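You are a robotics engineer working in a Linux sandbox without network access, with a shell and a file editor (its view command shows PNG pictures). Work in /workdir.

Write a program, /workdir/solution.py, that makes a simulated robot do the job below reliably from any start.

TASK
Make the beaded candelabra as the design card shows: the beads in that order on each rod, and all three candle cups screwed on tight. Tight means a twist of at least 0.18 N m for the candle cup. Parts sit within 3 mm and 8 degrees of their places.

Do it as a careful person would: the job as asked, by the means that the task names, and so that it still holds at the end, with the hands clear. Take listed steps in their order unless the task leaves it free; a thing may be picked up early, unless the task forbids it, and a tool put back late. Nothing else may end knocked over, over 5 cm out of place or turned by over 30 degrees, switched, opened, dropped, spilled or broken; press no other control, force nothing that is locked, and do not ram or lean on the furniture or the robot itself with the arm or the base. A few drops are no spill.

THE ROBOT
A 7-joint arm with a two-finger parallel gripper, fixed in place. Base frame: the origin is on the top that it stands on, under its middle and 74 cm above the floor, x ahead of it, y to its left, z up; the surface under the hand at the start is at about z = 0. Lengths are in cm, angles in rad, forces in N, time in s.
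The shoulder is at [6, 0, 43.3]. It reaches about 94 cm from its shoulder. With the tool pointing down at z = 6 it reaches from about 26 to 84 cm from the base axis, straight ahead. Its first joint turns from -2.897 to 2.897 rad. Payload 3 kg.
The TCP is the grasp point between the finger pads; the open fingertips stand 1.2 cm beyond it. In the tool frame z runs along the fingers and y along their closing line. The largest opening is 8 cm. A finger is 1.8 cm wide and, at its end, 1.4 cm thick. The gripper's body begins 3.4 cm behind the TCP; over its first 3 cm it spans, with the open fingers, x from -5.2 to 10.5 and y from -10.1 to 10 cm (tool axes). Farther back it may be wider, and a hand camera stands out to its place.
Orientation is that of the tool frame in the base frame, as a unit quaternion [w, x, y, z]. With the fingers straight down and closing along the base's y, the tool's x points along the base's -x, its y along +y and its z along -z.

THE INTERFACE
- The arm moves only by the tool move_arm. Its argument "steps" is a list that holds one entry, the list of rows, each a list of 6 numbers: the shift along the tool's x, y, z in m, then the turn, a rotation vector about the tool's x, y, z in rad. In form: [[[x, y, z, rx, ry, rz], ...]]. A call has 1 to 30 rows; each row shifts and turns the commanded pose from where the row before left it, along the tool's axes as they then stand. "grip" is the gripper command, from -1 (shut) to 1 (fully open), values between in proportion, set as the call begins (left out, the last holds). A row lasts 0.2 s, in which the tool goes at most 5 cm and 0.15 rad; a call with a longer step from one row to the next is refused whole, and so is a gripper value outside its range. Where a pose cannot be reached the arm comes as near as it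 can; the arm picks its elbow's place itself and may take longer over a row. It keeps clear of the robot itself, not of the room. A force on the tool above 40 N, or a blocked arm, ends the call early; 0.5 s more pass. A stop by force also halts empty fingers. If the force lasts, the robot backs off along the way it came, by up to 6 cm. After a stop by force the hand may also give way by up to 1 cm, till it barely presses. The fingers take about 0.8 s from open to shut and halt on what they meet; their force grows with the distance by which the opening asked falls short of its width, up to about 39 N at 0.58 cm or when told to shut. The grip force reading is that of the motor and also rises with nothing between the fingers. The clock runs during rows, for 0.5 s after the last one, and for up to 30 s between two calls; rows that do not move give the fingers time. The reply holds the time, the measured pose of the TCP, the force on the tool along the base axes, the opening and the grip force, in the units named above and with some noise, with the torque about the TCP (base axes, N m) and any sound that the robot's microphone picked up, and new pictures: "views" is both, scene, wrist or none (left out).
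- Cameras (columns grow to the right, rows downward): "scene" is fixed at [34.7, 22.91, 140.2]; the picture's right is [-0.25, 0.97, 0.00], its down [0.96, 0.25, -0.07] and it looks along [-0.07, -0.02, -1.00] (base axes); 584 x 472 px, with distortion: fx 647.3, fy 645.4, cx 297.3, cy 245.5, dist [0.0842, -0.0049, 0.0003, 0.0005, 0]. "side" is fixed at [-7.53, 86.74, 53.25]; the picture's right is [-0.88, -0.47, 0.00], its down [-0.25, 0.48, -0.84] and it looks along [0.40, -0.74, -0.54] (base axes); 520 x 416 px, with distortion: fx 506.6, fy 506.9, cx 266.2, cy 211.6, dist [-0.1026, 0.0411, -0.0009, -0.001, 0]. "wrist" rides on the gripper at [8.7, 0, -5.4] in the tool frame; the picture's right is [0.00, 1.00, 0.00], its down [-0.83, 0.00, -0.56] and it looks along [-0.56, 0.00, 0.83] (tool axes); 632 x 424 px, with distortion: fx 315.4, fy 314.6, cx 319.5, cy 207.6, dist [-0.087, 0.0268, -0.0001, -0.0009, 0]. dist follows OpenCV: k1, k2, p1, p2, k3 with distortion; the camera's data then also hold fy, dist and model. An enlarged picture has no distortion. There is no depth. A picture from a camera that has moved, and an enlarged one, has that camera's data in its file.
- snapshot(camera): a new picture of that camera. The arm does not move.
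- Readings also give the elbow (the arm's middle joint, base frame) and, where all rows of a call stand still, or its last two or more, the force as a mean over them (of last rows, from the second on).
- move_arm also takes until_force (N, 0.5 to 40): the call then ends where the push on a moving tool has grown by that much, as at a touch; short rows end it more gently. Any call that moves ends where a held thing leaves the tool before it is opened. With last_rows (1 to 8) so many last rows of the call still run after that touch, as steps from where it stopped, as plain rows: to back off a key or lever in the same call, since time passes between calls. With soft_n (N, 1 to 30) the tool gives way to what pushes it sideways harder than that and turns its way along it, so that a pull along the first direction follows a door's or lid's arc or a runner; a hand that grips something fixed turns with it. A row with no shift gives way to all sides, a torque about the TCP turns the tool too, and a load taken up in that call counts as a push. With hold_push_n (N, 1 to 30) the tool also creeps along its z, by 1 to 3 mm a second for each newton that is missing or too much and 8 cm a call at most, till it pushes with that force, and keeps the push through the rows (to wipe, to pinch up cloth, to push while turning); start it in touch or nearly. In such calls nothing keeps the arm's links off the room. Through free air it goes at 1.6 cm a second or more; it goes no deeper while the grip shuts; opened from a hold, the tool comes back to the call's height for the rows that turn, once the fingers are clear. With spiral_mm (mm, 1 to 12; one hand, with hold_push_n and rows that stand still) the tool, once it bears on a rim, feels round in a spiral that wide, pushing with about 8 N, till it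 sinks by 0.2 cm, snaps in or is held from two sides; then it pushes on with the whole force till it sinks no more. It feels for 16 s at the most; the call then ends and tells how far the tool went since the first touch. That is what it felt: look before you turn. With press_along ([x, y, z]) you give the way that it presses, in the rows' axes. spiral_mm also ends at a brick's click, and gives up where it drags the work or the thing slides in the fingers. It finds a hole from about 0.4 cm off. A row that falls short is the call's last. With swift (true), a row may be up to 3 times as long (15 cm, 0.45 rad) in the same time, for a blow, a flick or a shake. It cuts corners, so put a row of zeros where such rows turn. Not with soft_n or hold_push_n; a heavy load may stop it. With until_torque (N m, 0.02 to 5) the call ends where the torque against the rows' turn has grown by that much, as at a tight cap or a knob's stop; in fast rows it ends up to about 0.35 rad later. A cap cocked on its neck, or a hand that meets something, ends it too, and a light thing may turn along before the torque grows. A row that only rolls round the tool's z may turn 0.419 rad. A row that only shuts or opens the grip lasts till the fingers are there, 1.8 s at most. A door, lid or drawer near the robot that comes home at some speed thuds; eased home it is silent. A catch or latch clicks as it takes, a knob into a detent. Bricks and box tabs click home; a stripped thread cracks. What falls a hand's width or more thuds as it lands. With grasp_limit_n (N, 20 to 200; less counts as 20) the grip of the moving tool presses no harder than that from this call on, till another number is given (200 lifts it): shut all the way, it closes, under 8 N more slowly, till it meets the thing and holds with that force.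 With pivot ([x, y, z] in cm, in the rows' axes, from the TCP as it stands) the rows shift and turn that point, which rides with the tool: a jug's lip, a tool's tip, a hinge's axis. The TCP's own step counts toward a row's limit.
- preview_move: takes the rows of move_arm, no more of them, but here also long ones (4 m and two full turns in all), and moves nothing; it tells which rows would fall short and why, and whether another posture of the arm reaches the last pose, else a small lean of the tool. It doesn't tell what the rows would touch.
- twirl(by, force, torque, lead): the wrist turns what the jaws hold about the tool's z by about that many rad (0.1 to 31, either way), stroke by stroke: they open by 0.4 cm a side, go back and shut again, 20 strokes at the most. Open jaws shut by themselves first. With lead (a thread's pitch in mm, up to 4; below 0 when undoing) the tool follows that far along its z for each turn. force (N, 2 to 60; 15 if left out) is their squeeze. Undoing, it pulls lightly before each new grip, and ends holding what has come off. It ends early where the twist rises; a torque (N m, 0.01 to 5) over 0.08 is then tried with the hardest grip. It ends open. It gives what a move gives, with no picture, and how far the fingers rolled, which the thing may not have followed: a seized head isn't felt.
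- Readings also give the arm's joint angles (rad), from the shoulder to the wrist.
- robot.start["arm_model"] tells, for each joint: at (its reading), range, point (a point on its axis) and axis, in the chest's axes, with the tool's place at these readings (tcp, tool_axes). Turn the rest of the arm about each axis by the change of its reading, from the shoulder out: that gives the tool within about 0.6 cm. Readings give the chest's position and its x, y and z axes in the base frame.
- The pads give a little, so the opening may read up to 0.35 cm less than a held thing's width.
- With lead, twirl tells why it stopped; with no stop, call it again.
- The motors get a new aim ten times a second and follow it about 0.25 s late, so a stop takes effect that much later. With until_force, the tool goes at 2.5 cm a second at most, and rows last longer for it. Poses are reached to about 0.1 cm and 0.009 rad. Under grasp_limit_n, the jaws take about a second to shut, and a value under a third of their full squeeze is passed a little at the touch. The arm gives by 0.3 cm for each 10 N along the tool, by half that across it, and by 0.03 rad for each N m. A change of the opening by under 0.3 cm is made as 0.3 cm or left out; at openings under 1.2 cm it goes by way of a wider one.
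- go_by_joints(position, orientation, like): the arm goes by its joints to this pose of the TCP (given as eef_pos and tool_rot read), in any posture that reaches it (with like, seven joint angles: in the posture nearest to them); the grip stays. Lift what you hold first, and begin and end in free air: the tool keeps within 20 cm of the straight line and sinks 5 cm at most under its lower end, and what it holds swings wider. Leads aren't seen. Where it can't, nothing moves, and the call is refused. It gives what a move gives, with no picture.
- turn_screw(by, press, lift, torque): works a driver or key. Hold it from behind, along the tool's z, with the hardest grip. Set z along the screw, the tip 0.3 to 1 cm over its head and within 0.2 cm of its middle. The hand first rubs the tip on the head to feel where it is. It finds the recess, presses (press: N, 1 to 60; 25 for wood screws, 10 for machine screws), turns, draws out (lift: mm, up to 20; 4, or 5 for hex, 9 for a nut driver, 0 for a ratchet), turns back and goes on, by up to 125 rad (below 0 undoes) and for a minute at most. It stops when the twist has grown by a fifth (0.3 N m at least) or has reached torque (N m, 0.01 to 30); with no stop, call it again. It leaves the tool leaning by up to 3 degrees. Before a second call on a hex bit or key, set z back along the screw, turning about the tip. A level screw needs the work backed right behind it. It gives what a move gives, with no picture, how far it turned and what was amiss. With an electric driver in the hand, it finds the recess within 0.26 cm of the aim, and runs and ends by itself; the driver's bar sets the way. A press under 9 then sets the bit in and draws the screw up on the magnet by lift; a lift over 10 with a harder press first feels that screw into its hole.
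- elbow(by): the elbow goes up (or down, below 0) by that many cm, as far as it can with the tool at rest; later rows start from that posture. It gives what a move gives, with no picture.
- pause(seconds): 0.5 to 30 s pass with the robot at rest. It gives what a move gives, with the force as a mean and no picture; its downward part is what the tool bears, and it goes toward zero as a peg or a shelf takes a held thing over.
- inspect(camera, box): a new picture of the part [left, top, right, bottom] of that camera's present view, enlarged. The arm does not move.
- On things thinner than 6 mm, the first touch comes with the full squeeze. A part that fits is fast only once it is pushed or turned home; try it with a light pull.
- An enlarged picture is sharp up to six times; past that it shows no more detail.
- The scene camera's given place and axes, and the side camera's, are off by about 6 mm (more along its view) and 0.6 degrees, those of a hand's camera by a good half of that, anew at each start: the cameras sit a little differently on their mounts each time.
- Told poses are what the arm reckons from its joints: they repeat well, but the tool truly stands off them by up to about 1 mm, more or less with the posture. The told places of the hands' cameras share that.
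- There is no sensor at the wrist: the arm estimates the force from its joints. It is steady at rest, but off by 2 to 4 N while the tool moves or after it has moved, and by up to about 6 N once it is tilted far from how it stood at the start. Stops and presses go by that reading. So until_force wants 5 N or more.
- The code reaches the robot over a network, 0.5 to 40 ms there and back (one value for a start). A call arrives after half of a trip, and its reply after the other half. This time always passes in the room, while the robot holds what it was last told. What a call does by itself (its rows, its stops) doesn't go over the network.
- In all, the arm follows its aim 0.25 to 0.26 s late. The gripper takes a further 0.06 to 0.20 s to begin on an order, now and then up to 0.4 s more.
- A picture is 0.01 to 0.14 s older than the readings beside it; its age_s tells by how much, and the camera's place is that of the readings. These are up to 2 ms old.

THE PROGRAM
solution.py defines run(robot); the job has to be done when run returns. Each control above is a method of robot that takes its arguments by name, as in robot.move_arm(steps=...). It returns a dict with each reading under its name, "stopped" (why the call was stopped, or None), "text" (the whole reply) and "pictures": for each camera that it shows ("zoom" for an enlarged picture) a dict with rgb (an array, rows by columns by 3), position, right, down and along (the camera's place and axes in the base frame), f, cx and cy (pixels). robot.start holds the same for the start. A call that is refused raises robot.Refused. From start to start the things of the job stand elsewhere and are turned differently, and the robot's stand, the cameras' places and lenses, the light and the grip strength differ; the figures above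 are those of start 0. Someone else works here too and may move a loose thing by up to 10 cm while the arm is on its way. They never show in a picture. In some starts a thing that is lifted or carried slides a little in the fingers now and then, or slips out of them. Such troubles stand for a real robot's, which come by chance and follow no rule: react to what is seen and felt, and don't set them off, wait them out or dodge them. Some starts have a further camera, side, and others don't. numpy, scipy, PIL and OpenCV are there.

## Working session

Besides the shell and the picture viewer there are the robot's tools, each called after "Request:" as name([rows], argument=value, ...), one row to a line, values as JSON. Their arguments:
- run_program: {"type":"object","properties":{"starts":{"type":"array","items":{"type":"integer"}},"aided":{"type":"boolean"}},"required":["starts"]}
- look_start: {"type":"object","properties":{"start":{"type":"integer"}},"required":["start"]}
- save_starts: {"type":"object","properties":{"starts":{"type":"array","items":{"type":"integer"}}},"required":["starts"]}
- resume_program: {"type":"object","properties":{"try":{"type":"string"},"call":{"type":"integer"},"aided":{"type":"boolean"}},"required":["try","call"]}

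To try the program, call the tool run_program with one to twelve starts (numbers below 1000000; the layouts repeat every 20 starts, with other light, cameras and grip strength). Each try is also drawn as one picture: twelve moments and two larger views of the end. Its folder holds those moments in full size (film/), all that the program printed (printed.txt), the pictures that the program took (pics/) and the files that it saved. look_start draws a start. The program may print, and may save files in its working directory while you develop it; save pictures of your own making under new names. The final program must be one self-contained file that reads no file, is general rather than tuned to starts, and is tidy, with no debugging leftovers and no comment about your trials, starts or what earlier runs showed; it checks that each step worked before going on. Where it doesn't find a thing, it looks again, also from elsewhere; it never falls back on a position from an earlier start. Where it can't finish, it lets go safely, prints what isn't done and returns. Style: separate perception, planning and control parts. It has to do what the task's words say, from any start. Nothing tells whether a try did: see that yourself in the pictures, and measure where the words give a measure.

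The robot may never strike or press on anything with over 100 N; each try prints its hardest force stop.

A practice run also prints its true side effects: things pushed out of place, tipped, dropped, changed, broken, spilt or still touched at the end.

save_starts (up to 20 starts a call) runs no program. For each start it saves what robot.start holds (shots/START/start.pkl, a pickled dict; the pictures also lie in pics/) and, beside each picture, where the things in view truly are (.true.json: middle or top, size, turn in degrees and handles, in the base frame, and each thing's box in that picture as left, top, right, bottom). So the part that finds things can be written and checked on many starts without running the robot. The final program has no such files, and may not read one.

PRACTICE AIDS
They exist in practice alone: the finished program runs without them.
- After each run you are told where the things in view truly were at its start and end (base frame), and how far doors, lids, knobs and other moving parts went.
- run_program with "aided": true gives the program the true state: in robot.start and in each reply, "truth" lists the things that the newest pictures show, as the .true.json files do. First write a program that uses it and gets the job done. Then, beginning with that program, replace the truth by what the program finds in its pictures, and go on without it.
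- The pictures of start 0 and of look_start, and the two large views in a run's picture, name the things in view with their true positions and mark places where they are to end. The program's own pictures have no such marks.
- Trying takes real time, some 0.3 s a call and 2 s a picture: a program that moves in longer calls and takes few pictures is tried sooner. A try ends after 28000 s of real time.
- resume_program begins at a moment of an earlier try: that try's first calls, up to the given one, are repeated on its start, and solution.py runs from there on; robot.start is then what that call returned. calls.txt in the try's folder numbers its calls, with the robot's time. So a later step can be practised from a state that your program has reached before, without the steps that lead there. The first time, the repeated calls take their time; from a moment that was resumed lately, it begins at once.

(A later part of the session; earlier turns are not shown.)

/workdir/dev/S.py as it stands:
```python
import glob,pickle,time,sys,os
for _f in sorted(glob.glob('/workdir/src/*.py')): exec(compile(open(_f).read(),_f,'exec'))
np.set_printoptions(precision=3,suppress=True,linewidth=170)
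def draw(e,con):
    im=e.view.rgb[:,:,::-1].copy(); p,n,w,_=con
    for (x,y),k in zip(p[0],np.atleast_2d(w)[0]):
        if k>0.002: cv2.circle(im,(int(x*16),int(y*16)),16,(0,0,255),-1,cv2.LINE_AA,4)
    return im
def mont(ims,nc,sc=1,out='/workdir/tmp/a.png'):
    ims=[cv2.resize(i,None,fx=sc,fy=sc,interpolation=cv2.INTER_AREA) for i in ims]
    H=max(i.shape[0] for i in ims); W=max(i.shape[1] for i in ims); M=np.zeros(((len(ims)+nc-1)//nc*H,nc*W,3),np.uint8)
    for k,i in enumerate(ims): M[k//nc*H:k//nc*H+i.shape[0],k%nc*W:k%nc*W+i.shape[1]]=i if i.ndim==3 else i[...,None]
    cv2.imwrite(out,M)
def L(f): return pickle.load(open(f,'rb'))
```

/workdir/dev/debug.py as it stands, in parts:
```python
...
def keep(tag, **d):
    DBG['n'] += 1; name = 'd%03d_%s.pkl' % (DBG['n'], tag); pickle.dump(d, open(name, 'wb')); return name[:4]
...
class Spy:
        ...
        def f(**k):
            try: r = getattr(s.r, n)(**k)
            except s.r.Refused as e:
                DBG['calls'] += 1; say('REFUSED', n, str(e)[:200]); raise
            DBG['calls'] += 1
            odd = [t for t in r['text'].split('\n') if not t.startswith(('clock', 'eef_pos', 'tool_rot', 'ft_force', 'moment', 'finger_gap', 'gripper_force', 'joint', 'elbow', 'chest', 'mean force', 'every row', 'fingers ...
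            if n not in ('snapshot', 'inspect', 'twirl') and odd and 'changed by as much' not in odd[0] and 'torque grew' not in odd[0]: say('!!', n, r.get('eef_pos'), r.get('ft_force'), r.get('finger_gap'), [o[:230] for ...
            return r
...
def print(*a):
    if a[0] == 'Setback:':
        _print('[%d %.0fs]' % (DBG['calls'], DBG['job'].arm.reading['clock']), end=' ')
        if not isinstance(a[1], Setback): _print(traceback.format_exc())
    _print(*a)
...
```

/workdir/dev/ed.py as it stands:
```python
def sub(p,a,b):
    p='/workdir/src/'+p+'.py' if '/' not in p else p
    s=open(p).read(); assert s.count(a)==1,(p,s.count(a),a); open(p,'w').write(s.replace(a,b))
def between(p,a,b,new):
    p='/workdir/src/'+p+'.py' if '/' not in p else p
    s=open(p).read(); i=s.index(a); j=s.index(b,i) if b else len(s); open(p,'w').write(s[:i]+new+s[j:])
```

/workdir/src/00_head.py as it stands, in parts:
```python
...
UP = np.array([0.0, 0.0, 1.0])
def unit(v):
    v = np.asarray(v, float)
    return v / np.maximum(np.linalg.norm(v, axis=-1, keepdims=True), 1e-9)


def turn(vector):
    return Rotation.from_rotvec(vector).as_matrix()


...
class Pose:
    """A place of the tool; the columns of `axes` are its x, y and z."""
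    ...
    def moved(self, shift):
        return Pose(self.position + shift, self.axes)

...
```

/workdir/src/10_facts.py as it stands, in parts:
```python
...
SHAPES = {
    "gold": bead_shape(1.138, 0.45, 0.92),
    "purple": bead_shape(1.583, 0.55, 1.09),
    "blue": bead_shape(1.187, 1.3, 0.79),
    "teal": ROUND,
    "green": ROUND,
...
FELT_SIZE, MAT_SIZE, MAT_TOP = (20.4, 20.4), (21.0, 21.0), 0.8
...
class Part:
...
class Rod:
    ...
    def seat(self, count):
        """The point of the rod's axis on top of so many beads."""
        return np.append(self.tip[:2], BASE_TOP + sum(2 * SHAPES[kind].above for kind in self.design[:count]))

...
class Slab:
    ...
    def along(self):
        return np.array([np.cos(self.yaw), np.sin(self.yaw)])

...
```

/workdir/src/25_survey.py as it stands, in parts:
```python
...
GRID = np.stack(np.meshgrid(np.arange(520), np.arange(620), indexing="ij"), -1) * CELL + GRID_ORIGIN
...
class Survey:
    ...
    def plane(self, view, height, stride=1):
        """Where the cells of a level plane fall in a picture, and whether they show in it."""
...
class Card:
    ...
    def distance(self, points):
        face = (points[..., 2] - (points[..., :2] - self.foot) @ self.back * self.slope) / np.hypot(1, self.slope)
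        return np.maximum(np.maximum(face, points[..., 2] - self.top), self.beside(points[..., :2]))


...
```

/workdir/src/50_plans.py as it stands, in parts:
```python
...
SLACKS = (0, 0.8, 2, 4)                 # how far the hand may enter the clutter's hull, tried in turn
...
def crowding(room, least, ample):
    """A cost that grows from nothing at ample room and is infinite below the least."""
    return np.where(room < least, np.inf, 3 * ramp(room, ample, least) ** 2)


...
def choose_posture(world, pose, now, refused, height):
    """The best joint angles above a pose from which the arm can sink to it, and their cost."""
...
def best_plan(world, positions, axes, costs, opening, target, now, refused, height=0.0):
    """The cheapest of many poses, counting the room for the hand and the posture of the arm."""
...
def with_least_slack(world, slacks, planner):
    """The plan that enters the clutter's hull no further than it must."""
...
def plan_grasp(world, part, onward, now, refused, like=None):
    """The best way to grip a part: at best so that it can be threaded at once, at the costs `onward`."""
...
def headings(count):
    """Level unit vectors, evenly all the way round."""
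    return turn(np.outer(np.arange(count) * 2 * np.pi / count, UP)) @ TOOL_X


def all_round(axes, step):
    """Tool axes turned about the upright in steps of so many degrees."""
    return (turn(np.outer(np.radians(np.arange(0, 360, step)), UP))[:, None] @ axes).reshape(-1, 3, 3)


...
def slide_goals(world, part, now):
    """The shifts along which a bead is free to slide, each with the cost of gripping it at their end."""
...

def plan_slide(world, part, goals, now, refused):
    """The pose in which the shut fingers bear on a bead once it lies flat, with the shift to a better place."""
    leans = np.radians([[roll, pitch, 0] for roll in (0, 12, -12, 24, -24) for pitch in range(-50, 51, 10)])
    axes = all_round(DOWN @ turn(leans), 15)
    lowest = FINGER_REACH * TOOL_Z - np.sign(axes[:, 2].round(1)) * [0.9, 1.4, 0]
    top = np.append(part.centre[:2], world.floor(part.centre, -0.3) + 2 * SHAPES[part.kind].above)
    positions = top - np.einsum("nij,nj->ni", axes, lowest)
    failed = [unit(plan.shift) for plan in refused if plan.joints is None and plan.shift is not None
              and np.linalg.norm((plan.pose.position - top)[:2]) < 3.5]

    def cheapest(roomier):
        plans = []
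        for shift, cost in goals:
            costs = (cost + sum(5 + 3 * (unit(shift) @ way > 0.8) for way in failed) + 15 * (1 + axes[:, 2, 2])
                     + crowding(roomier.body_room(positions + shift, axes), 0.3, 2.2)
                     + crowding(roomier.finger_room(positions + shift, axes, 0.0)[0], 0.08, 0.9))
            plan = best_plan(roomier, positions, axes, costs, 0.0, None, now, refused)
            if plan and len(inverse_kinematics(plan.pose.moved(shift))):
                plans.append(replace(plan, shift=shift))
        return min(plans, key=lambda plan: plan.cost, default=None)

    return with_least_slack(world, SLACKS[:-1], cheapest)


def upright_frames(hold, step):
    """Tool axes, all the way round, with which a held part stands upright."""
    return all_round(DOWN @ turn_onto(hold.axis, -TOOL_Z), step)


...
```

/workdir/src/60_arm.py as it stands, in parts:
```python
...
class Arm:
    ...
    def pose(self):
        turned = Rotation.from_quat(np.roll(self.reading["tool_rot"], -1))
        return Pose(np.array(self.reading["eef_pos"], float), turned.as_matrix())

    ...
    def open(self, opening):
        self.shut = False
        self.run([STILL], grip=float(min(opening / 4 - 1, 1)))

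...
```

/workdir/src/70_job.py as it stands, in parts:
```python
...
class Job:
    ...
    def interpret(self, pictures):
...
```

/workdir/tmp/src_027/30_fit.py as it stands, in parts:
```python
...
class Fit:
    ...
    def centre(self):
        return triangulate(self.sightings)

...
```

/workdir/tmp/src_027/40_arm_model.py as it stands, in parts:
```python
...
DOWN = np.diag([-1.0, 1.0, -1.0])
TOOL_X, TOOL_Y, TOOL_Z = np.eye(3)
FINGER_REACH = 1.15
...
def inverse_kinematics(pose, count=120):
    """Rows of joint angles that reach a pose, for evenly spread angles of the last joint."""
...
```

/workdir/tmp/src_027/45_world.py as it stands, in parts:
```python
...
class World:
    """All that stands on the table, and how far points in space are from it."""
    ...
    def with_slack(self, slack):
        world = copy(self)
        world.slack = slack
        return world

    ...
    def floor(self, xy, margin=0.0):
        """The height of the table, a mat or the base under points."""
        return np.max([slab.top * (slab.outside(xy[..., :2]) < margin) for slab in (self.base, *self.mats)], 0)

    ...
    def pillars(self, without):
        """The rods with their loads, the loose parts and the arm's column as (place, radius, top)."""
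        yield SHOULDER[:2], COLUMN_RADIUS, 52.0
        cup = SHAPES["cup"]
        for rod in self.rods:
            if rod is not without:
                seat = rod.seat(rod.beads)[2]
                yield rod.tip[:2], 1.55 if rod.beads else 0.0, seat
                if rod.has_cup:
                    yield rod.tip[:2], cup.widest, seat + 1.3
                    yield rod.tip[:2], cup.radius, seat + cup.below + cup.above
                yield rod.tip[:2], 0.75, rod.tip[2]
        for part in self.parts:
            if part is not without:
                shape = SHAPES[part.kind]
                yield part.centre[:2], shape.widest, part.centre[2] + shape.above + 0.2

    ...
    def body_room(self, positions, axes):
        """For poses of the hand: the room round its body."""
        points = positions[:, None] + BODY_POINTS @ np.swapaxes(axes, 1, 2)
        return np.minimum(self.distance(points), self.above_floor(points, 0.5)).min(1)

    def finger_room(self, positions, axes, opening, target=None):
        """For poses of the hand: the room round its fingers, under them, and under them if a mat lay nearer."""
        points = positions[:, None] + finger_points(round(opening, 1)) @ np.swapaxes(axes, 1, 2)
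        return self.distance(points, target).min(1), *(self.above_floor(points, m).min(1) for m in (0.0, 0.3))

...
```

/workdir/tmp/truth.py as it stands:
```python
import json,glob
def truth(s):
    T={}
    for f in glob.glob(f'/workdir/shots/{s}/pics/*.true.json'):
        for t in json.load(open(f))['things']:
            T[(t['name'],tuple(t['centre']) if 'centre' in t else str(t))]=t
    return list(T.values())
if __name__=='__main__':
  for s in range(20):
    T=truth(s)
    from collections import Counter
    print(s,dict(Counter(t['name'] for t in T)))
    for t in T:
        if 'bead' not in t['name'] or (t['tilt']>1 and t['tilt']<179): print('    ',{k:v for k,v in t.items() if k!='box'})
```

```bash
cd /workdir; cat dev/mock.py | head -150; cat dev/mall.sh dev/worlds.py
```

```text
"""Kinematic stand-in for the robot with perfect perception: exercises control flow and planners."""
from S import *
import S, traceback
sys.path.insert(0,'/workdir/tmp')
from truth import truth
class Mock:
    class Refused(Exception): pass
    def __init__(s, lay):
        s.w = L(f'/workdir/tmp/w{lay}.pkl'); s.lay = lay
        s.start = dict(L(f'/workdir/shots/{lay}/start.pkl'))
        s.pose = Arm(s).pose; s.q = np.array(s.start['joint angles']); s.gap = 8.; s.held = None; s.t = 0; s.n = 0
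        s.things = []
        T = [t for t in truth(lay) if 'bead' in t['name'] or 'cup' in t['name']]
        rng = np.random.default_rng(lay)
        for p in s.w['parts']:
            t = min(T + [dict(centre=[999, 0, 0])], key=lambda t: np.linalg.norm(np.array(t['centre'][:2]) - p.centre[:2])); c = p.centre.copy(); ax = UP.copy()
            if np.linalg.norm(np.array(t['centre'][:2]) - p.centre[:2]) < 1.2 and 1 < t['tilt'] < 179:
                tl = np.radians(min(t['tilt'], 180 - t['tilt'])); a = rng.uniform(0, 6.28)
                for m in s.w['mats']:
                    if abs(m.outside(c[:2])) < 2.5:
                        g = np.array([m.outside(c[:2] + e * .01) - m.outside(c[:2]) for e in np.eye(2)]); a = np.arctan2(g[1], g[0])
                ax = np.array([np.sin(tl) * np.cos(a), np.sin(tl) * np.sin(a), np.cos(tl)])
                if p.kind != 'cup': c[2] = t['centre'][2]
            s.things.append(Part(p.kind, c, 1, ax))
        s.tips = [r.tip.copy() for r in s.w['rods']]; s.stack = [[] for _ in range(3)]; s.turned = [0, 0, 0]; s.mz = 0; s.minroom = 9
    def reading(s, stopped=None):
        s.n += 1
        return {'eef_pos': s.pose.position.tolist(), 'tool_rot': np.roll(Rotation.from_matrix(s.pose.axes).as_quat(), 1).tolist(), 'joint angles': s.q.tolist(), 'finger_gap': s.gap,
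                'stopped': stopped, 'moment': [0, 0, s.mz], 'ft_force': [0, 0, 0], 'clock': s.t, 'gripper_force': 0, 'text': ''}
    def carry(s):
        if s.held: t, c, a = s.held; t.centre = s.pose.to_base(c); t.axis = s.pose.axes @ a
    def step(s, pose, q, row):
        pose = Pose(pose.to_base(100 * np.array(row[:3])), pose.axes @ turn(row[3:]))
        return pose, nearest_posture(pose, q)
    def preview_move(s, steps):
        s.n += 1; p, q = s.pose, s.q
        for r in steps[0]:
            p, q = s.step(p, q, r)
            if q is None: return {'text': 'x', 'would fall short': 1}
        return {'text': 'ok'}
    def move_arm(s, steps, grip=None, until_torque=None, **k):
        if len(steps[0]) > 30: raise s.Refused('rows')
        for r in steps[0]:
            if np.linalg.norm(r[:3]) > .05 or np.linalg.norm(r[3:]) > .15: print('REFUSED', r); raise s.Refused('long')
        if grip is not None:
            assert -1 <= grip <= 1
            if grip == -1:
                t = min(s.things, key=lambda t: np.linalg.norm(t.centre - s.pose.position))
                if np.linalg.norm(t.centre - s.pose.position) < 1.4:
                    s.held = (t, s.pose.to_tool(t.centre), t.axis @ s.pose.axes); s.gap = 2 * SHAPES[t.kind].radius
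                else: s.gap = 0
            else:
                s.gap = (grip + 1) * 4; s.mz = 0
                if s.held:
                    t = s.held[0]; s.held = None; tilt = np.degrees(axis_gap(t.kind, t.axis, UP))
                    for i, tip in enumerate(s.tips):
                        if np.linalg.norm((t.centre - tip)[:2]) < .6:
                            if t not in s.stack[i]:
                                t.centre = np.append(tip[:2], BASE_TOP + sum(2 * SHAPES[x.kind].above for x in s.stack[i]) + SHAPES[t.kind].below + .4 * (t.kind == 'cup')); s.stack[i].append(t)
                            t.axis = UP; break
                    else:
                        print('   put down, tilt %.0f' % tilt)
                        t.axis = UP if tilt < 25 else t.axis * np.sign(t.axis[2] + 1e-9) if t.kind in ('teal', 'green') else unit(t.axis * [1, 1, 0] + 1e-3 * UP) if t.kind == 'blue' and tilt > 35 else UP; t.centre[2] = JOB.world.floor(t.centre) + SHAPES[t.kind].depth(t.axis[2])
        if 'hold_push_n' in k:
            t = min(s.things, key=lambda t: np.linalg.norm(t.centre - s.pose.position)); d = s.pose.axes @ np.sum(steps[0], 0)[:3] * 100
            t.centre = t.centre + d; t.axis = UP; t.centre[2] = JOB.world.floor(t.centre) + SHAPES[t.kind].below; print('   slid', t.kind, d, t.centre)
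        for r in steps[0]:
            p, q = s.step(s.pose, s.q, r); s.t += .2
            if q is None: print('   UNREACHABLE', p.position); return s.reading('out of reach')
            if s.held and s.held[0].kind == 'cup':
                for i in range(3):
                    if s.held[0] in s.stack[i]:
                        s.turned[i] += -Rotation.from_matrix(p.axes @ s.pose.axes.T).as_rotvec()[2]; s.mz = max(s.turned[i] - 25.3, 0) * .65
            s.pose, s.q = p, q; s.carry()
            if until_torque and s.mz > until_torque: return s.reading('the torque grew')
        s.t += .5
        return s.reading()
    def go_by_joints(s, position, orientation, like):
        p = Pose(np.array(position), Rotation.from_quat(np.roll(orientation, -1)).as_matrix()); q = nearest_posture(p, np.array(like))
        if q is None: print('   REFUSED joints', p.position); raise s.Refused('no')
        path = joint_path([s.q, q], .05); P, A = forward_kinematics(path)[:2]; s.far = max(getattr(s, 'far', 0), np.linalg.norm(P[:, :2] - SHOULDER[:2], axis=1).max()); s.swings = getattr(s, 'swings', 0) + 1
        if JOB.world:
            room = min(path_clearance(JOB.world, P, A).min(), JOB.world.link_room(path).min() + 1.5)
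            if room < 1: print('   TIGHT swing %.1f' % room, s.pose.position.round(1), p.position.round(1))
        s.pose, s.q = p, q; s.carry(); s.t += 2
        return s.reading()
    def snapshot(s, camera):
        p = dict(s.start['pictures']['wrist']); P0 = Arm(s).pose
        p['position'] = s.pose.to_base(P0.to_tool(np.array(p['position'])))
        for k in ('right', 'down', 'along'): p[k] = s.pose.axes @ (np.array(p[k]) @ P0.axes)
        return {'pictures': {'wrist': p}}
def interpret(j, pics):
    w = M.w
    for r, t in zip(j.rods, M.tips): r.tip[:] = t
    parts = [Part(t.kind, np.append(t.centre[:2], 0)) for t in M.things if not any(t in st for st in M.stack)]
    W = World(w['base'], [replace(m, size=MAT_SIZE) for m in w['mats']], w['card'], w['clutter'], parts, j.rods)
    for p in parts: p.centre[2] = W.floor(p.centre) + SHAPES[p.kind].below
    return W
def zoom(c, point, radius, kind=None):
    c.arm.settle()
    if c.box(point, radius) is None: raise Setback('the place to look at is out of view')
    return c.arm.pose.to_base(CAMERA_PLACE)
def mfit(kind, ev, guess, axes, span, likely=None):
    t = min((t for t in M.things if t.kind == kind), key=lambda t: np.linalg.norm(t.centre - guess))
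    return Fit([(e, t.centre.copy()) for e in ev], t.axis.copy(), 1.5 if np.linalg.norm(t.centre - guess) < 1.6 else 0)
S.Job.interpret = interpret; S.Camera.zoom = zoom; S.fit_part = mfit
S.fit_rod = lambda e, rod, span: ((e, M.tips[JOB.rods.index(rod)].copy()), 1)
def wrap(name):
    f = getattr(S, name)
    def g(*a, **k):
        t = time.process_time(); r = f(*a, **k)
        if not Q[0]:
            if r is None: print('  ', name, 'NONE')
            elif V or r.cost > 8:
                A = r.pose.axes; print('  ', name, r.pose.position.round(1), 'yaw %.0f pitch %.0f roll %.0f' % tuple(np.degrees([np.arctan2(-A[0, 1], A[1, 1]), np.arcsin(A[2, 0]), np.arcsin(A[2, 1])])), 'cost %.1f' % r.cost, r.joints.round(1), '%.1fs' % (time.process_time() - t))
        return r
    setattr(S, name, g)
Q = [0]; V = os.environ.get('V')
_t = S.plan_transit
def pt(w, start, now, goal, joints):
    t = time.process_time(); r = _t(w, start, now, goal, joints); t = time.process_time() - t
    if r is None: print('   transit NONE', start.position.round(1), now.round(1), goal.position.round(1), joints.round(1), '%.1fs' % t)
    elif V and (len(r[2]) > 1 or r[0].position[2] > start.position[2] + .5): print('   transit', start.position.round(1), r[0].position[2].round(1), r[1].position.round(1), len(r[2]), '%.1fs' % t)
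    return r
S.plan_transit = pt
for n in ('plan_grasp', 'plan_threading', 'plan_set_down', 'plan_look', 'plan_turning', 'plan_slide'): wrap(n)
_o = S.onward_costs
def onward(w, rod, *a):
    Q[0] = 1; t = time.process_time(); r = _o(w, rod, *a); Q[0] = 0
    if V or r.min() > 5: print('fetch', rod.name, rod.top_part.kind, r.round(1), '%.1fs' % (time.process_time() - t))
    return r
S.onward_costs = onward
_g = S.grasp_cost
def gc(*a):
    Q[0] = 1; r = _g(*a); Q[0] = 0; return r
S.grasp_cost = gc
_print = print
def pr(*a):
    if a[0] == 'Setback:' and not isinstance(a[1], Setback): _print(traceback.format_exc())
    _print(*a, flush=True)
S.print = pr
S.MOST_SETBACKS = 4
if __name__ == '__main__':
  for lay in map(int, sys.argv[1:]):
    print('=== layout', lay, flush=True); t0 = time.process_time()
    M = Mock(lay); JOB = Job(M); JOB.work(); JOB.let_go()
    print(lay, 'left', list(JOB.left_to_do()), 'calls', M.n, 'sim %.0f' % M.t, 'cpu %.0f' % (time.process_time() - t0), np.round(M.turned, 1), 'far %.0f swings %d' % (M.far, M.swings), flush=True)
cd /workdir/dev; export OMP_NUM_THREADS=1 OPENBLAS_NUM_THREADS=1
rm -f ../tmp/m_*.txt; echo "$@" | tr ' ' '\n' | xargs -P2 -I{} sh -c 'timeout 280 python3 mock.py {} > ../tmp/m_{}.txt 2>&1'
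for l in "$@"; do cat ../tmp/m_$l.txt; done | cut -c1-170 | awk '/===/{delete seen} !/plan_grasp/ || !(seen[substr($0,1,28)]++)'
from S import *
from multiprocessing import Pool
def pics(s):
    if s in (0,2,4,6,8,13,15,17): return [v for v in L(f'../runs/004_start{s}/survey.pkl') if v['cam']=='wrist']
    return L('../runs/%s_start%d/d001_survey.pkl'%('009' if s==5 else '011',s))['pics']
class R: start=L('../shots/4/start.pkl')
def make(s):
    j=Job(R); keep={}
    g=sys.modules["S"].__dict__; mc=g['map_clutter']
    def spy(sv,*a):
        keep['c']=mc(sv,*a); 
        acc=np.zeros(GRID.shape[:2]+(3,),np.float32); cnt=np.zeros(GRID.shape[:2],np.float32)+1e-6
        for v in sv.views:
            px,sh=sv.plane(v,0.8); w=sh*(v.origin[2]**2/(np.sum((GRID-v.origin[:2])**2,-1)+v.origin[2]**2))**12
            acc+=cv2.remap(v.rgb,px,None,cv2.INTER_LINEAR)*w[...,None]; cnt+=w
        keep['o']=(acc/cnt[...,None]).astype(np.uint8); return keep['c']
    g['map_clutter']=spy
    w=j.interpret(pics(s)); g['map_clutter']=mc
    pickle.dump(dict(base=w.base,mats=w.mats,card=w.card,clutter=keep['c'],parts=w.parts,rods=w.rods,ortho=keep['o'],mount=j.camera.mount),open(f'/workdir/tmp/w{s}.pkl','wb'))
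if __name__=='__main__':
    cv2.setNumThreads(1)
    with Pool(os.cpu_count()) as p: p.map(make,[int(a) for a in sys.argv[1:]] or range(20))
```

```bash
cd /workdir; cat dev/S.py; grep -nE 'Setback|base \[|SLID|NONE' runs/032_start46/printed.txt | cut -c1-260 | head -14; cat > tmp/x46.py <<'EOF'
import sys; sys.path.insert(0,'/workdir/dev')
from S import *
import S
class R: start=L('/workdir/shots/4/start.pkl')
j=Job(R); keep={}
j.rods[0].beads=4; j.rods[2].beads=3
mc=S.map_clutter
def spy(sv,*a):
    keep['c']=mc(sv,*a)
    acc=np.zeros(GRID.shape[:2]+(3,),np.float32); cnt=np.zeros(GRID.shape[:2],np.float32)+1e-6
    for v in sv.views:
        px,sh=sv.plane(v,0.8); w=sh*(v.origin[2]**2/(np.sum((GRID-v.origin[:2])**2,-1)+v.origin[2]**2))**12
        acc+=cv2.remap(v.rgb,px,None,cv2.INTER_LINEAR)*w[...,None]; cnt+=w
    keep['o']=(acc/cnt[...,None]).astype(np.uint8); return keep['c']
S.map_clutter=spy
w=j.interpret(L('/workdir/runs/032_start46/d118_survey.pkl')['pics'])
pickle.dump(dict(base=w.base,mats=w.mats,card=w.card,clutter=keep['c'],parts=w.parts,rods=w.rods,ortho=keep['o']),open('/workdir/tmp/W46.pkl','wb'))
print(w.base,w.card,[ (p.kind,p.centre.round(1)) for p in w.parts])
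EOF
python3 tmp/x46.py; cat src/25_survey.py | sed -n '/class Card/,/^def find_card/p'
```

```text
import glob,pickle,time,sys,os
for _f in sorted(glob.glob('/workdir/src/*.py')): exec(compile(open(_f).read(),_f,'exec'))
np.set_printoptions(precision=3,suppress=True,linewidth=170)
def draw(e,con):
    im=e.view.rgb[:,:,::-1].copy(); p,n,w,_=con
    for (x,y),k in zip(p[0],np.atleast_2d(w)[0]):
        if k>0.002: cv2.circle(im,(int(x*16),int(y*16)),16,(0,0,255),-1,cv2.LINE_AA,4)
    return im
def mont(ims,nc,sc=1,out='/workdir/tmp/a.png'):
    ims=[cv2.resize(i,None,fx=sc,fy=sc,interpolation=cv2.INTER_AREA) for i in ims]
    H=max(i.shape[0] for i in ims); W=max(i.shape[1] for i in ims); M=np.zeros(((len(ims)+nc-1)//nc*H,nc*W,3),np.uint8)
    for k,i in enumerate(ims): M[k//nc*H:k//nc*H+i.shape[0],k%nc*W:k%nc*W+i.shape[1]]=i if i.ndim==3 else i[...,None]
    cv2.imwrite(out,M)
def L(f): return pickle.load(open(f,'rb'))
1:[77 56s] base [37.28 11.53] 90.5 sc 0.90 mount [ 0.06  0.    0.38 -0.01 -0.01  0.01] purple(35,-10)0.98 purple(35,-20)0.98 gold(26,-16)0.98 gold(41,-10)0.97 gold(26,-8)0.97 green(26,38)0.96 cup(40,-17)0.96 blue(27,0)0.96 teal(26,44)0.96 gold(31,42)0.95 cup(4
31:[140 142s] Setback: the hand was stopped on its way: stopped in row 2: the held thing left the tool; the commanded pose is now the measured one
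33:[141 144s] Setback: the teal part has left the fingers
34:[221 204s] base [37.27 11.53] 90.3 sc 0.88 mount [ 0.06  0.02  0.38 -0.   -0.01  0.01] purple(35,-10)0.98 purple(35,-20)0.98 gold(26,-16)0.97 gold(41,-10)0.97 green(26,38)0.96 gold(31,42)0.96 cup(40,-17)0.96 blue(27,0)0.95 teal(30,47)0.95 cup(41,31)0.93 gol
179:[567 642s] Setback: the arm was stopped on its way: the held thing left the tool; the commanded pose is now the measured one
181:[571 646s] Setback: the gold part has left the fingers
182:[650 706s] base [37.27 11.53] 90.4 sc 0.79 mount [ 0.06 -0.04  0.39 -0.01 -0.01  0.01] purple(35,-10)0.98 purple(35,-20)0.97 green(26,38)0.96 cup(40,-17)0.96 gold(31,42)0.96 cup(41,31)0.94 gold(38,-25)0.93 blue(33,49)0.92 cup(40,39)0.91 green(40,50)0.91 go
187:[658 727s] plan_grasp NONE 2.4s
190:[662 731s] plan_grasp NONE 2.3s
191:[662 731s] plan_slide NONE 4.0s
192:[662 731s] SLID False worth inf [42.58 19.97  0.46] -> [42.58 19.97  0.46]
193:[663 748s] plan_grasp NONE 2.3s
194:[663 748s] Setback: the fingers do not get hold of the gold part
195:[742 810s] base [37.28 11.53] 90.5 sc 0.79 mount [ 0.06 -0.01  0.39 -0.01 -0.01  0.01] purple(35,-10)0.98 purple(35,-20)0.97 gold(31,42)0.96 green(26,38)0.96 cup(40,-17)0.96 cup(41,31)0.93 gold(38,-25)0.93 blue(33,49)0.93 cup(40,39)0.92 green(40,50)0.91 go
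Slab(centre=array([37.266, 11.528]), yaw=np.float64(1.5795063773747366), size=(25.0, 8.4), top=2.6, score=np.float32(0.71161014)) Card(foot=array([48.31 , 12.184]), back=array([0.999, 0.05 ]), slope=np.float64(1.7135703321626654), sides=(np.float64(-17.388150340328433), np.float64(23.899139475967832)), top=26) [('cup', array([ 40.5, -17. ,   3.1])), ('cup', array([41. , 31.2,  3.1])), ('cup', array([40.5, 39.2,  3.1])), ('gold', array([42.8, 20. ,  0.4])), ('gold', array([26.8, 71.2,  0.4])), ('purple', array([ 17. , -45.8,   0.6])), ('purple', array([ 17.2, -32. ,   0.6])), ('green', array([22. , 64.8,  1.2])), ('gold', array([27. , 67.5,  0.4]))]
class Card:
    """The leaning design card: a point of its foot, its level axes, its slope and its extent."""
    foot: np.ndarray
    back: np.ndarray
    slope: float
    sides: tuple
    top: float

    @property
    def depth(self):
        return self.top / self.slope

    def beside(self, xy):
        """How far points lie beyond the card's left or right edge; negative between them."""
        sideways = (xy - self.foot) @ [-self.back[1], self.back[0]]
        return np.maximum(self.sides[0] - sideways, sideways - self.sides[1])

    def covers(self, xy, ahead=0.0):
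        """Whether points lie under or behind the card, or up to so far ahead of it."""
        return (self.beside(xy) < 0) & ((xy - self.foot) @ self.back > -ahead)

    def distance(self, points):
        face = (points[..., 2] - (points[..., :2] - self.foot) @ self.back * self.slope) / np.hypot(1, self.slope)
        return np.maximum(np.maximum(face, points[..., 2] - self.top), self.beside(points[..., :2]))


def find_card(points):
```

View /workdir/runs/032_start46/film.png

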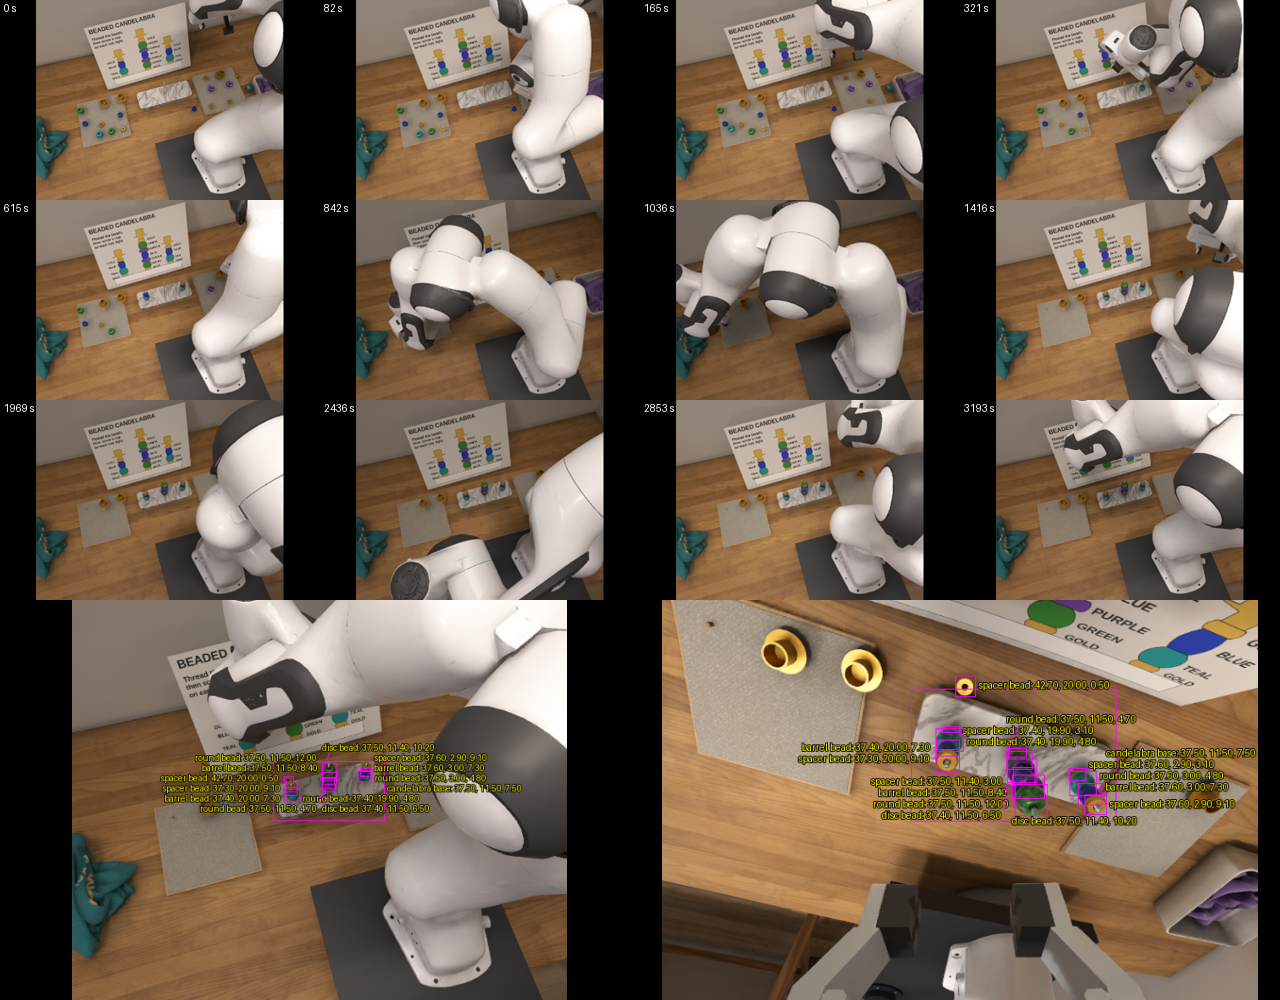

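```bash
cd /workdir; cat > tmp/y46.py <<'EOF'
import sys; sys.path.insert(0,'/workdir/dev')
from S import *
w=L('/workdir/tmp/W46.pkl'); rods=w['rods']; rods[0].beads=4; rods[2].beads=4; rods[1].beads=6
W=World(w['base'],w['mats'],w['card'],w['clutter'],w['parts'][:3],rods)
part=Part('gold',np.array([42.6,19.97,0.45])); now=np.array([0.3,-0.1,0,2.8,0,0.3,0.])
print([r.tip for r in rods], W.distance(part.centre[None]))
t=time.time(); goals=slide_goals(W,part,now); print([(s[:2].round(1),round(c,1)) for s,c in goals], time.time()-t)
leans = np.radians([[roll, pitch, 0] for roll in range(-48,49,12) for pitch in range(-50, 51, 10)])
axes = all_round(DOWN @ turn(leans), 7.5)
lowest = FINGER_REACH * TOOL_Z - np.sign(axes[:, 2].round(1)) * [0.9, 1.4, 0]
top=part.centre+0.45*UP
for slack in (0,2):
  for off in ([0,0,0],[0,0.7,0],[0.7,0,0],[0.5,0.5,0],[0,1.5,0]):
    P=top+off-np.einsum("nij,nj->ni", axes, lowest)
    V=W.with_slack(slack)
    b=V.body_room(P,axes); f=V.finger_room(P,axes,0.)
    m=np.minimum(b-0.3,np.minimum(f[0],f[1])-0.08); o=np.argsort(-m)[:3]
    print(slack,off,(m>0).sum(),[(round(m[i],2),round(b[i],2),np.degrees([np.arctan2(-axes[i][0,1],axes[i][1,1]),np.arcsin(axes[i][2,0]),np.arcsin(axes[i][2,1])]).round().tolist()) for i in o])
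EOF
python3 tmp/y46.py 2>&1 | sed 's/np.float[0-9]*//g'
```

```text
[array([37.34 ,  3.029, 10.4  ]), array([37.266, 11.528, 15.1  ]), array([37.192, 20.028, 10.4  ])] [1.207]
[(array([ 1.1, -2.8]), (2.9)), (array([ 2.1, -2.1]), (3.2)), (array([ 2.3, -5.5]), (4.2)), (array([1.1, 2.8]), (4.4)), (array([2.3, 5.5]), (5.8)), (array([ 2.8, -1.1]), (7.7)), (array([0., 3.]), (8.6)), (array([ 4.2, -4.2]), (9.0))] 10.031869888305664
0 [0, 0, 0] 0 [((-0.56), (-0.26), [29.0, -10.0, -12.0]), ((-0.59), (-0.29), [17.0, -10.0, 24.0]), ((-0.6), (-0.3), [30.0, -10.0, 0.0])]
0 [0, 0.7, 0] 0 [((-0.5), (-0.2), [38.0, 0.0, -12.0]), ((-0.5), (-0.2), [25.0, -10.0, 24.0]), ((-0.55), (-0.25), [36.0, -10.0, -12.0])]
0 [0.7, 0, 0] 0 [((-0.04), (0.26), [30.0, 0.0, 0.0]), ((-0.13), (0.17), [-3.0, 30.0, 11.0]), ((-0.16), (0.14), [30.0, -10.0, 0.0])]
0 [0.5, 0.5, 0] 0 [((-0.2), (0.1), [30.0, 0.0, 0.0]), ((-0.26), (0.04), [30.0, -10.0, 0.0]), ((-0.26), (0.04), [-3.0, 30.0, 11.0])]
0 [0, 1.5, 0] 0 [((-0.36), (-0.06), [45.0, 0.0, -12.0]), ((-0.55), (-0.25), [44.0, -10.0, -12.0]), ((-0.61), (-0.31), [-128.0, 0.0, 12.0])]
2 [0, 0, 0] 0 [((-0.56), (-0.26), [29.0, -10.0, -12.0]), ((-0.59), (-0.29), [17.0, -10.0, 24.0]), ((-0.6), (-0.3), [30.0, -10.0, 0.0])]
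2 [0, 0.7, 0] 0 [((-0.5), (-0.2), [38.0, 0.0, -12.0]), ((-0.5), (-0.2), [25.0, -10.0, 24.0]), ((-0.55), (-0.25), [36.0, -10.0, -12.0])]
2 [0.7, 0, 0] 0 [((-0.04), (0.26), [30.0, 0.0, 0.0]), ((-0.13), (0.17), [-3.0, 30.0, 11.0]), ((-0.16), (0.14), [30.0, -10.0, 0.0])]
2 [0.5, 0.5, 0] 0 [((-0.2), (0.1), [30.0, 0.0, 0.0]), ((-0.26), (0.04), [30.0, -10.0, 0.0]), ((-0.26), (0.04), [-3.0, 30.0, 11.0])]
2 [0, 1.5, 0] 0 [((-0.36), (-0.06), [45.0, 0.0, -12.0]), ((-0.55), (-0.25), [44.0, -10.0, -12.0]), ((-0.61), (-0.31), [-128.0, 0.0, 12.0])]
```

```bash
cd /workdir; cp -r src tmp/src_032; cat dev/ed.py; cat > tmp/e10.py <<'EOF'
import sys; sys.path.insert(0,'/workdir/dev')
from ed import *
sub('45_world.py', '''                yield rod.tip[:2], 1.55 if rod.beads else 0.0, seat
''', '''                wide = [count for count in range(1, rod.beads + 1) if SHAPES[rod.design[count - 1]].widest > 1.25]
                if wide:
                    yield rod.tip[:2], 1.6, rod.seat(wide[-1])[2]
                if rod.beads:
                    yield rod.tip[:2], 1.25, seat
''')
s=open('/workdir/src/50_plans.py').read()
a=s.index('def plan_slide('); b=s.index('def upright_frames')
s=s[:a]+'''def slide_touches(world, part):
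    """Poses in which the shut fingers bear on a bead once it lies flat, at best on its middle, and their costs."""
    leans = np.radians([[roll, pitch, 0] for roll in (0, 12, -12, 24, -24) for pitch in range(-50, 51, 10)])
    axes, sides = all_round(DOWN @ turn(leans), 15), np.vstack([np.zeros(3), headings(8)])
    slopes = np.sign(axes[:, None, 2].round(1))
    contacts = FINGER_REACH * TOOL_Z - slopes * [0.9, 1.4, 0] - (slopes == 0) * (sides @ axes) * [0.6, 1.0, 0]
    top = np.append(part.centre[:2], world.floor(part.centre, -0.3) + 2 * SHAPES[part.kind].above)
    positions = top + 0.5 * sides - np.einsum("nij,nsj->nsi", axes, contacts)
    costs = 15 * (1 + axes[:, 2:, 2]) + 4 * sides.any(1)
    return positions.reshape(-1, 3), np.repeat(axes, len(sides), 0), costs.ravel()


def plan_slide(world, part, goals, now, refused):
    """The pose in which to press on a bead, with the shift that draws it to a better place."""
    positions, axes, costs = slide_touches(world, part)
    failed = [unit(plan.shift) for plan in refused if plan.joints is None and plan.shift is not None
              and np.linalg.norm((plan.pose.position - part.centre)[:2]) < 3.5]

    def cramp(roomier, which, shift=0.0):
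        return (crowding(roomier.body_room(positions[which] + shift, axes[which]), 0.3, 2.2)
                + crowding(roomier.finger_room(positions[which] + shift, axes[which], 0.0)[0], 0.08, 0.9))

    def cheapest(roomier):
        at_start = costs + np.concatenate([cramp(roomier, some) for some in np.array_split(np.arange(len(costs)), 30)])
        best, plans = np.argsort(at_start)[:min(np.isfinite(at_start).sum(), 1000)], []
        for shift, cost in goals if len(best) else ():
            totals = (costs[best] + cost + sum(5 + 3 * (unit(shift) @ way > 0.8) for way in failed)
                      + np.maximum(cramp(roomier, best, shift / 2), cramp(roomier, best, shift)))
            plan = best_plan(roomier, positions[best], axes[best], totals, 0.0, None, now, refused)
            if plan and len(inverse_kinematics(plan.pose.moved(shift))):
                plans.append(replace(plan, shift=shift))
        return min(plans, key=lambda plan: plan.cost, default=None)

    return with_least_slack(world, SLACKS[:-1], cheapest)


'''+s[b:]
open('/workdir/src/50_plans.py','w').write(s)
EOF
python3 tmp/e10.py; cat > tmp/y46.py <<'EOF'
import sys; sys.path.insert(0,'/workdir/dev')
from S import *
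w=L('/workdir/tmp/W46.pkl'); rods=w['rods']; rods[0].beads=4; rods[2].beads=4; rods[1].beads=6
W=World(w['base'],w['mats'],w['card'],w['clutter'],w['parts'][:3],rods)
part=Part('gold',np.array([42.6,19.97,0.45])); now=np.array([0.3,-0.1,0,2.8,0,0.3,0.])
def sh(r):
    if r is None: return None
    A=r.pose.axes; return r.pose.position.round(1), np.degrees([np.arctan2(-A[0, 1], A[1, 1]), np.arcsin(A[2, 0]), np.arcsin(A[2, 1])]).round(), round(r.cost,1), r.shift
print(sh(plan_grasp(W,part,np.zeros(9),now,[])))
t=time.time(); goals=slide_goals(W,part,now); print([(s[:2].round(1),round(c,1)) for s,c in goals], time.time()-t)
t=time.time(); print(sh(plan_slide(W,part,goals,now,[])), time.time()-t)
EOF
python3 tmp/y46.py 2>&1 | sed 's/np.float[0-9]*//g'
```

```text
def sub(p,a,b):
    p='/workdir/src/'+p+'.py' if '/' not in p else p
    s=open(p).read(); assert s.count(a)==1,(p,s.count(a),a); open(p,'w').write(s.replace(a,b))
def between(p,a,b,new):
    p='/workdir/src/'+p+'.py' if '/' not in p else p
    s=open(p).read(); i=s.index(a); j=s.index(b,i) if b else len(s); open(p,'w').write(s[:i]+new+s[j:])
None
[(array([ 1.1, -2.8]), (2.9)), (array([ 2.1, -2.1]), (3.2)), (array([ 2.3, -5.5]), (4.2)), (array([1.1, 2.8]), (4.4)), (array([2.3, 5.5]), (5.8)), (array([ 2.8, -1.1]), (7.7)), (array([0., 3.]), (8.6)), (array([ 4.2, -4.2]), (9.0))] 9.93998670578003
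None 4.222323417663574Traceback (most recent call last):
  File "/workdir/tmp/e10.py", line 3, in <module>
    sub('45_world.py', '''                yield rod.tip[:2], 1.55 if rod.beads else 0.0, seat
    ~~~^^^^^^^^^^^^^^^^^^^^^^^^^^^^^^^^^^^^^^^^^^^^^^^^^^^^^^^^^^^^^^^^^^^^^^^^^^^^^^^^^^^^^^
    ''', '''                wide = [count for count in range(1, rod.beads + 1) if SHAPES[rod.design[count - 1]].widest > 1.25]
    ^^^^^^^^^^^^^^^^^^^^^^^^^^^^^^^^^^^^^^^^^^^^^^^^^^^^^^^^^^^^^^^^^^^^^^^^^^^^^^^^^^^^^^^^^^^^^^^^^^^^^^^^^^^^^^^^^^^^^^^^^^
    ...<3 lines>...
                        yield rod.tip[:2], 1.25, seat
                        ^^^^^^^^^^^^^^^^^^^^^^^^^^^^^
    ''')
    ^^^^
  File "/workdir/dev/ed.py", line 3, in sub
    s=open(p).read(); assert s.count(a)==1,(p,s.count(a),a); open(p,'w').write(s.replace(a,b))
      ~~~~^^^
FileNotFoundError: [Errno 2] No such file or directory: '/workdir/src/45_world.py.py'
```

```bash
cd /workdir; sed -i "s/'45_world.py'/'45_world'/" tmp/e10.py; python3 tmp/e10.py; python3 tmp/y46.py 2>&1 | sed 's/np.float[0-9]*//g'
```

```text
None
[(array([ 1.1, -2.8]), (3.0)), (array([ 2.1, -2.1]), (3.2)), (array([ 2.3, -5.5]), (4.2)), (array([1.1, 2.8]), (4.4)), (array([2.1, 2.1]), (5.6)), (array([2.3, 5.5]), (5.8)), (array([ 2.8, -1.1]), (7.7)), (array([0., 3.]), (8.6))] 7.842473745346069
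None 4.40784764289856
```

```bash
cd /workdir; cat >> tmp/y46.py <<'EOF'
P,A,C=slide_touches(W,part)
for slack in (0,2):
  V=W.with_slack(slack)
  b=np.concatenate([V.body_room(P[i],A[i]) for i in np.array_split(np.arange(len(P)),30)]); f=V.finger_room(P,A,0.)
  ok=np.flatnonzero((b>0.3)&(f[0]>0.08)); print(slack,len(ok), (b>0.3).sum(), (b>0).sum())
  for i in ok[np.argsort(-b[ok])][:8]:
    print(P[i].round(1), np.degrees([np.arctan2(-A[i][0,1],A[i][1,1]),np.arcsin(A[i][2,0]),np.arcsin(A[i][2,1])]).round(), b[i].round(2), f[0][i].round(2), f[1][i].round(2),[V.body_room(P[[i]]+s,A[[i]])[0].round(1) for s,_ in goals], choose_posture(V,Pose(P[i],A[i]),now,[],0)[1])
EOF
python3 tmp/y46.py 2>&1 | sed 's/np.float[0-9]*//g' | tail -18
```

```text
None
[(array([ 1.1, -2.8]), (3.0)), (array([ 2.1, -2.1]), (3.2)), (array([ 2.3, -5.5]), (4.2)), (array([1.1, 2.8]), (4.4)), (array([2.1, 2.1]), (5.6)), (array([2.3, 5.5]), (5.8)), (array([ 2.8, -1.1]), (7.7)), (array([0., 3.]), (8.6))] 8.090056419372559
None 4.1988489627838135
0 1 6 77
[43.5 18.9  2. ] [15.  0.  0.] 0.38 0.84 0.9 [(-0.8), (-0.2), (-1.4), (-0.7), (-1.0), (-0.5), (-0.3), (-0.6)] 0.1570471809138897
2 1 6 77
[43.5 18.9  2. ] [15.  0.  0.] 0.38 0.84 0.9 [(-0.8), (-0.2), (-1.4), (-0.7), (-1.0), (-0.5), (-0.3), (-0.6)] 0.1570471809138897
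```

```bash
cd /workdir; cat > tmp/e11.py <<'EOF'
import sys; sys.path.insert(0,'/workdir/dev')
from ed import *
between('45_world', '        cup = SHAPES["cup"]\n', '        for part in self.parts:\n            if part is not without', '''        cup, leeway = SHAPES["cup"], min(self.slack / 3, 0.7)
        for rod in self.rods:
            if rod is not without:
                seat = rod.seat(rod.beads)[2]
                wide = [count for count in range(1, rod.beads + 1) if SHAPES[rod.design[count - 1]].widest > 1.25]
                if wide:
                    yield rod.tip[:2], 1.6 - leeway, rod.seat(wide[-1])[2]
                if rod.beads:
                    yield rod.tip[:2], 1.25 - leeway, seat
                if rod.has_cup:
                    yield rod.tip[:2], cup.widest, seat + 1.3
                    yield rod.tip[:2], cup.radius, seat + cup.below + cup.above
                yield rod.tip[:2], 0.75 - leeway / 2, rod.tip[2]
''')
EOF
python3 tmp/e11.py; python3 tmp/y46.py 2>&1 | sed 's/np.float[0-9]*//g' | tail -18
```

```text
None
[(array([ 1.1, -2.8]), (3.0)), (array([ 2.1, -2.1]), (3.2)), (array([ 2.3, -5.5]), (4.2)), (array([1.1, 2.8]), (4.4)), (array([2.1, 2.1]), (5.6)), (array([2.3, 5.5]), (5.8)), (array([ 2.8, -1.1]), (7.7)), (array([0., 3.]), (8.6))] 7.475036382675171
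(array([43.5, 18.7,  2.2]), array([ 15., -10.,   0.]), (19.3), array([ 2.772, -1.148,  0.   ])) 2.768988847732544
0 1 6 77
[43.5 18.9  2. ] [15.  0.  0.] 0.38 0.84 0.9 [(-0.8), (-0.2), (-1.4), (-0.7), (-1.0), (-0.5), (-0.3), (-0.6)] 0.1570471809138897
2 18 48 186
[43.8 19.   2.2] [ 15. -10.   0.] 0.91 0.99 0.9 [(-0.1), (0.3), (-0.8), (-0.6), (-0.3), (-0.2), (0.3), (-0.3)] 0.4671198358231822
[43.5 18.9  2. ] [15.  0.  0.] 0.83 0.84 0.9 [(-0.1), (0.3), (-0.8), (-0.0), (-0.3), (-0.1), (-0.3), (0.0)] 0.1255420240372102
[43.5 18.7  2.2] [ 15. -10.   0.] 0.75 0.83 0.9 [(-0.3), (0.1), (-0.7), (-0.7), (-0.2), (-0.6), (0.6), (-0.4)] 0.4742968824840977
[43.4 20.9  2.2] [ 30. -10.   0.] 0.69 0.58 0.79 [(-0.6), (-0.8), (-0.8), (-0.4), (-1.0), (-1.3), (-1.4), (-0.5)] 0.23972634903788065
[43.9 19.9  2.2] [ 30. -10.   0.] 0.52 0.83 0.9 [(-0.8), (-1.2), (-1.2), (-0.6), (-1.4), (-1.7), (-1.8), (-0.4)] 0.3307318652514335
[43.3 20.9  2.5] [ 16. -10.  12.] 0.44 0.7 0.9 [(0.2), (0.0), (-0.7), (-0.5), (-0.2), (-0.4), (-0.6), (-0.3)] 0.7325225705458845
[44.  19.1  2.2] [ 30. -10.   0.] 0.39 0.85 0.9 [(-0.7), (-1.3), (-1.3), (-0.6), (-1.4), (-1.7), (-1.9), (-0.2)] 0.3902663930733789
[43.  20.7  2.5] [ 16. -10.  12.] 0.37 0.34 0.9 [(0.1), (0.3), (-0.6), (-0.6), (-0.3), (-0.1), (-0.3), (-0.4)] 0.7545133530222454
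```

```bash
cd /workdir; cat > tmp/cov.py <<'EOF'
import os; os.environ['OMP_NUM_THREADS']=os.environ['OPENBLAS_NUM_THREADS']='1'
import sys; sys.path.insert(0,'/workdir/dev')
from S import *
from multiprocessing import Pool
now=np.array([0.3,-0.1,0,2.8,0,0.3,0.])
def one(a):
    lay,u,v=a
    w=L(f'/workdir/tmp/w{lay}.pkl'); rods=w['rods']; rods[0].beads=4; rods[2].beads=4; rods[1].beads=3
    W=World(w['base'],[replace(m,size=MAT_SIZE) for m in w['mats']],w['card'],w['clutter'],[],rods)
    b=W.base; n=np.array([-b.along[1],b.along[0]]); n*=np.sign(n@W.card.back)
    xy=b.centre+u*b.along+v*n
    part=Part('gold',np.append(xy,W.floor(xy)+0.45))
    g=plan_grasp(W,part,np.zeros(9),now,[])
    if g and g.cost<9: return 'g%4.1f'%g.cost
    s=plan_slide(W,part,slide_goals(W,part,now),now,[])
    if s and (not g or s.cost<g.cost-2): return 's%4.1f'%s.cost
    return 'G%4.1f'%g.cost if g else ' NONE'
if __name__=='__main__':
  with Pool(2) as p:
    for lay in map(int,sys.argv[1:]):
        w=L(f'/workdir/tmp/w{lay}.pkl'); print('layout',lay,'gap',((w['card'].foot-w['base'].centre)@w['card'].back).round(1),flush=True)
        for v in (8.0,5.4,2.8,-2.8,-5.4):
            print('%5.1f'%v,*p.map(one,[(lay,u,v) for u in (0,2,4.25,6.5,8.5,11)]),flush=True)
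EOF
python3 - <<'EOF'
import sys; sys.path.insert(0,'/workdir/dev')
from S import *
for lay in range(20):
    w=L(f'/workdir/tmp/w{lay}.pkl'); print(lay, ((w['card'].foot-w['base'].centre)@w['card'].back).round(1), np.degrees(np.arcsin(w['base'].along@w['card'].back)).round(), end=' | ')
EOF
timeout 550 python3 tmp/cov.py 6 12 3
```

```text
0 18.2 19.0 | 1 12.3 0.0 | 2 18.9 -57.0 | 3 11.1 3.0 | 4 11.5 -2.0 | 5 13.1 24.0 | 6 11.1 2.0 | 7 14.8 77.0 | 8 18.1 81.0 | 9 15.7 -75.0 | 10 9.0 0.0 | 11 12.7 1.0 | 12 15.7 -50.0 | 13 14.7 -0.0 | 14 19.8 -44.0 | 15 21.1 28.0 | 16 16.9 -5.0 | 17 18.1 57.0 | 18 17.7 -9.0 | 19 11.5 1.0 | layout 6 gap 11.1
  8.0 s14.8 g 6.5 g 2.6 g 3.4 s15.5 g 4.6
  5.4  NONE G 9.7 g 3.6 g 8.5 s16.1 g 6.2
  2.8 G12.9 G13.8 s 8.1 G12.9 G11.5 g 9.0
 -2.8 G16.2 s13.1 s 8.9 s 9.0 s10.0 s 5.6
 -5.4 G13.4 G11.1 g 4.6 g 8.4 s 9.3 g 6.5
layout 12 gap 15.7
  8.0 g 2.2 g 2.0 g 1.1 g 1.8 g 1.5 g 1.5
  5.4 G12.6 G10.4 g 3.7 g 8.2 s 9.9 g 6.3
  2.8 G14.4 s10.5 s 6.1 s 6.8 G11.3 s 6.0
 -2.8 G15.3 G13.8 G12.5  NONE s28.2 s12.8
 -5.4  NONE  NONE  NONE  NONE  NONE  NONE
layout 3 gap 11.1
  8.0 s16.5 g 7.3 g 2.7 g 3.4 s16.3 g 6.5
  5.4 s16.9 G 9.9 g 3.8 g 8.6 s16.1 g 6.3
  2.8 G13.5 G13.8 G11.4 G13.0 G11.5 G 9.0
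```

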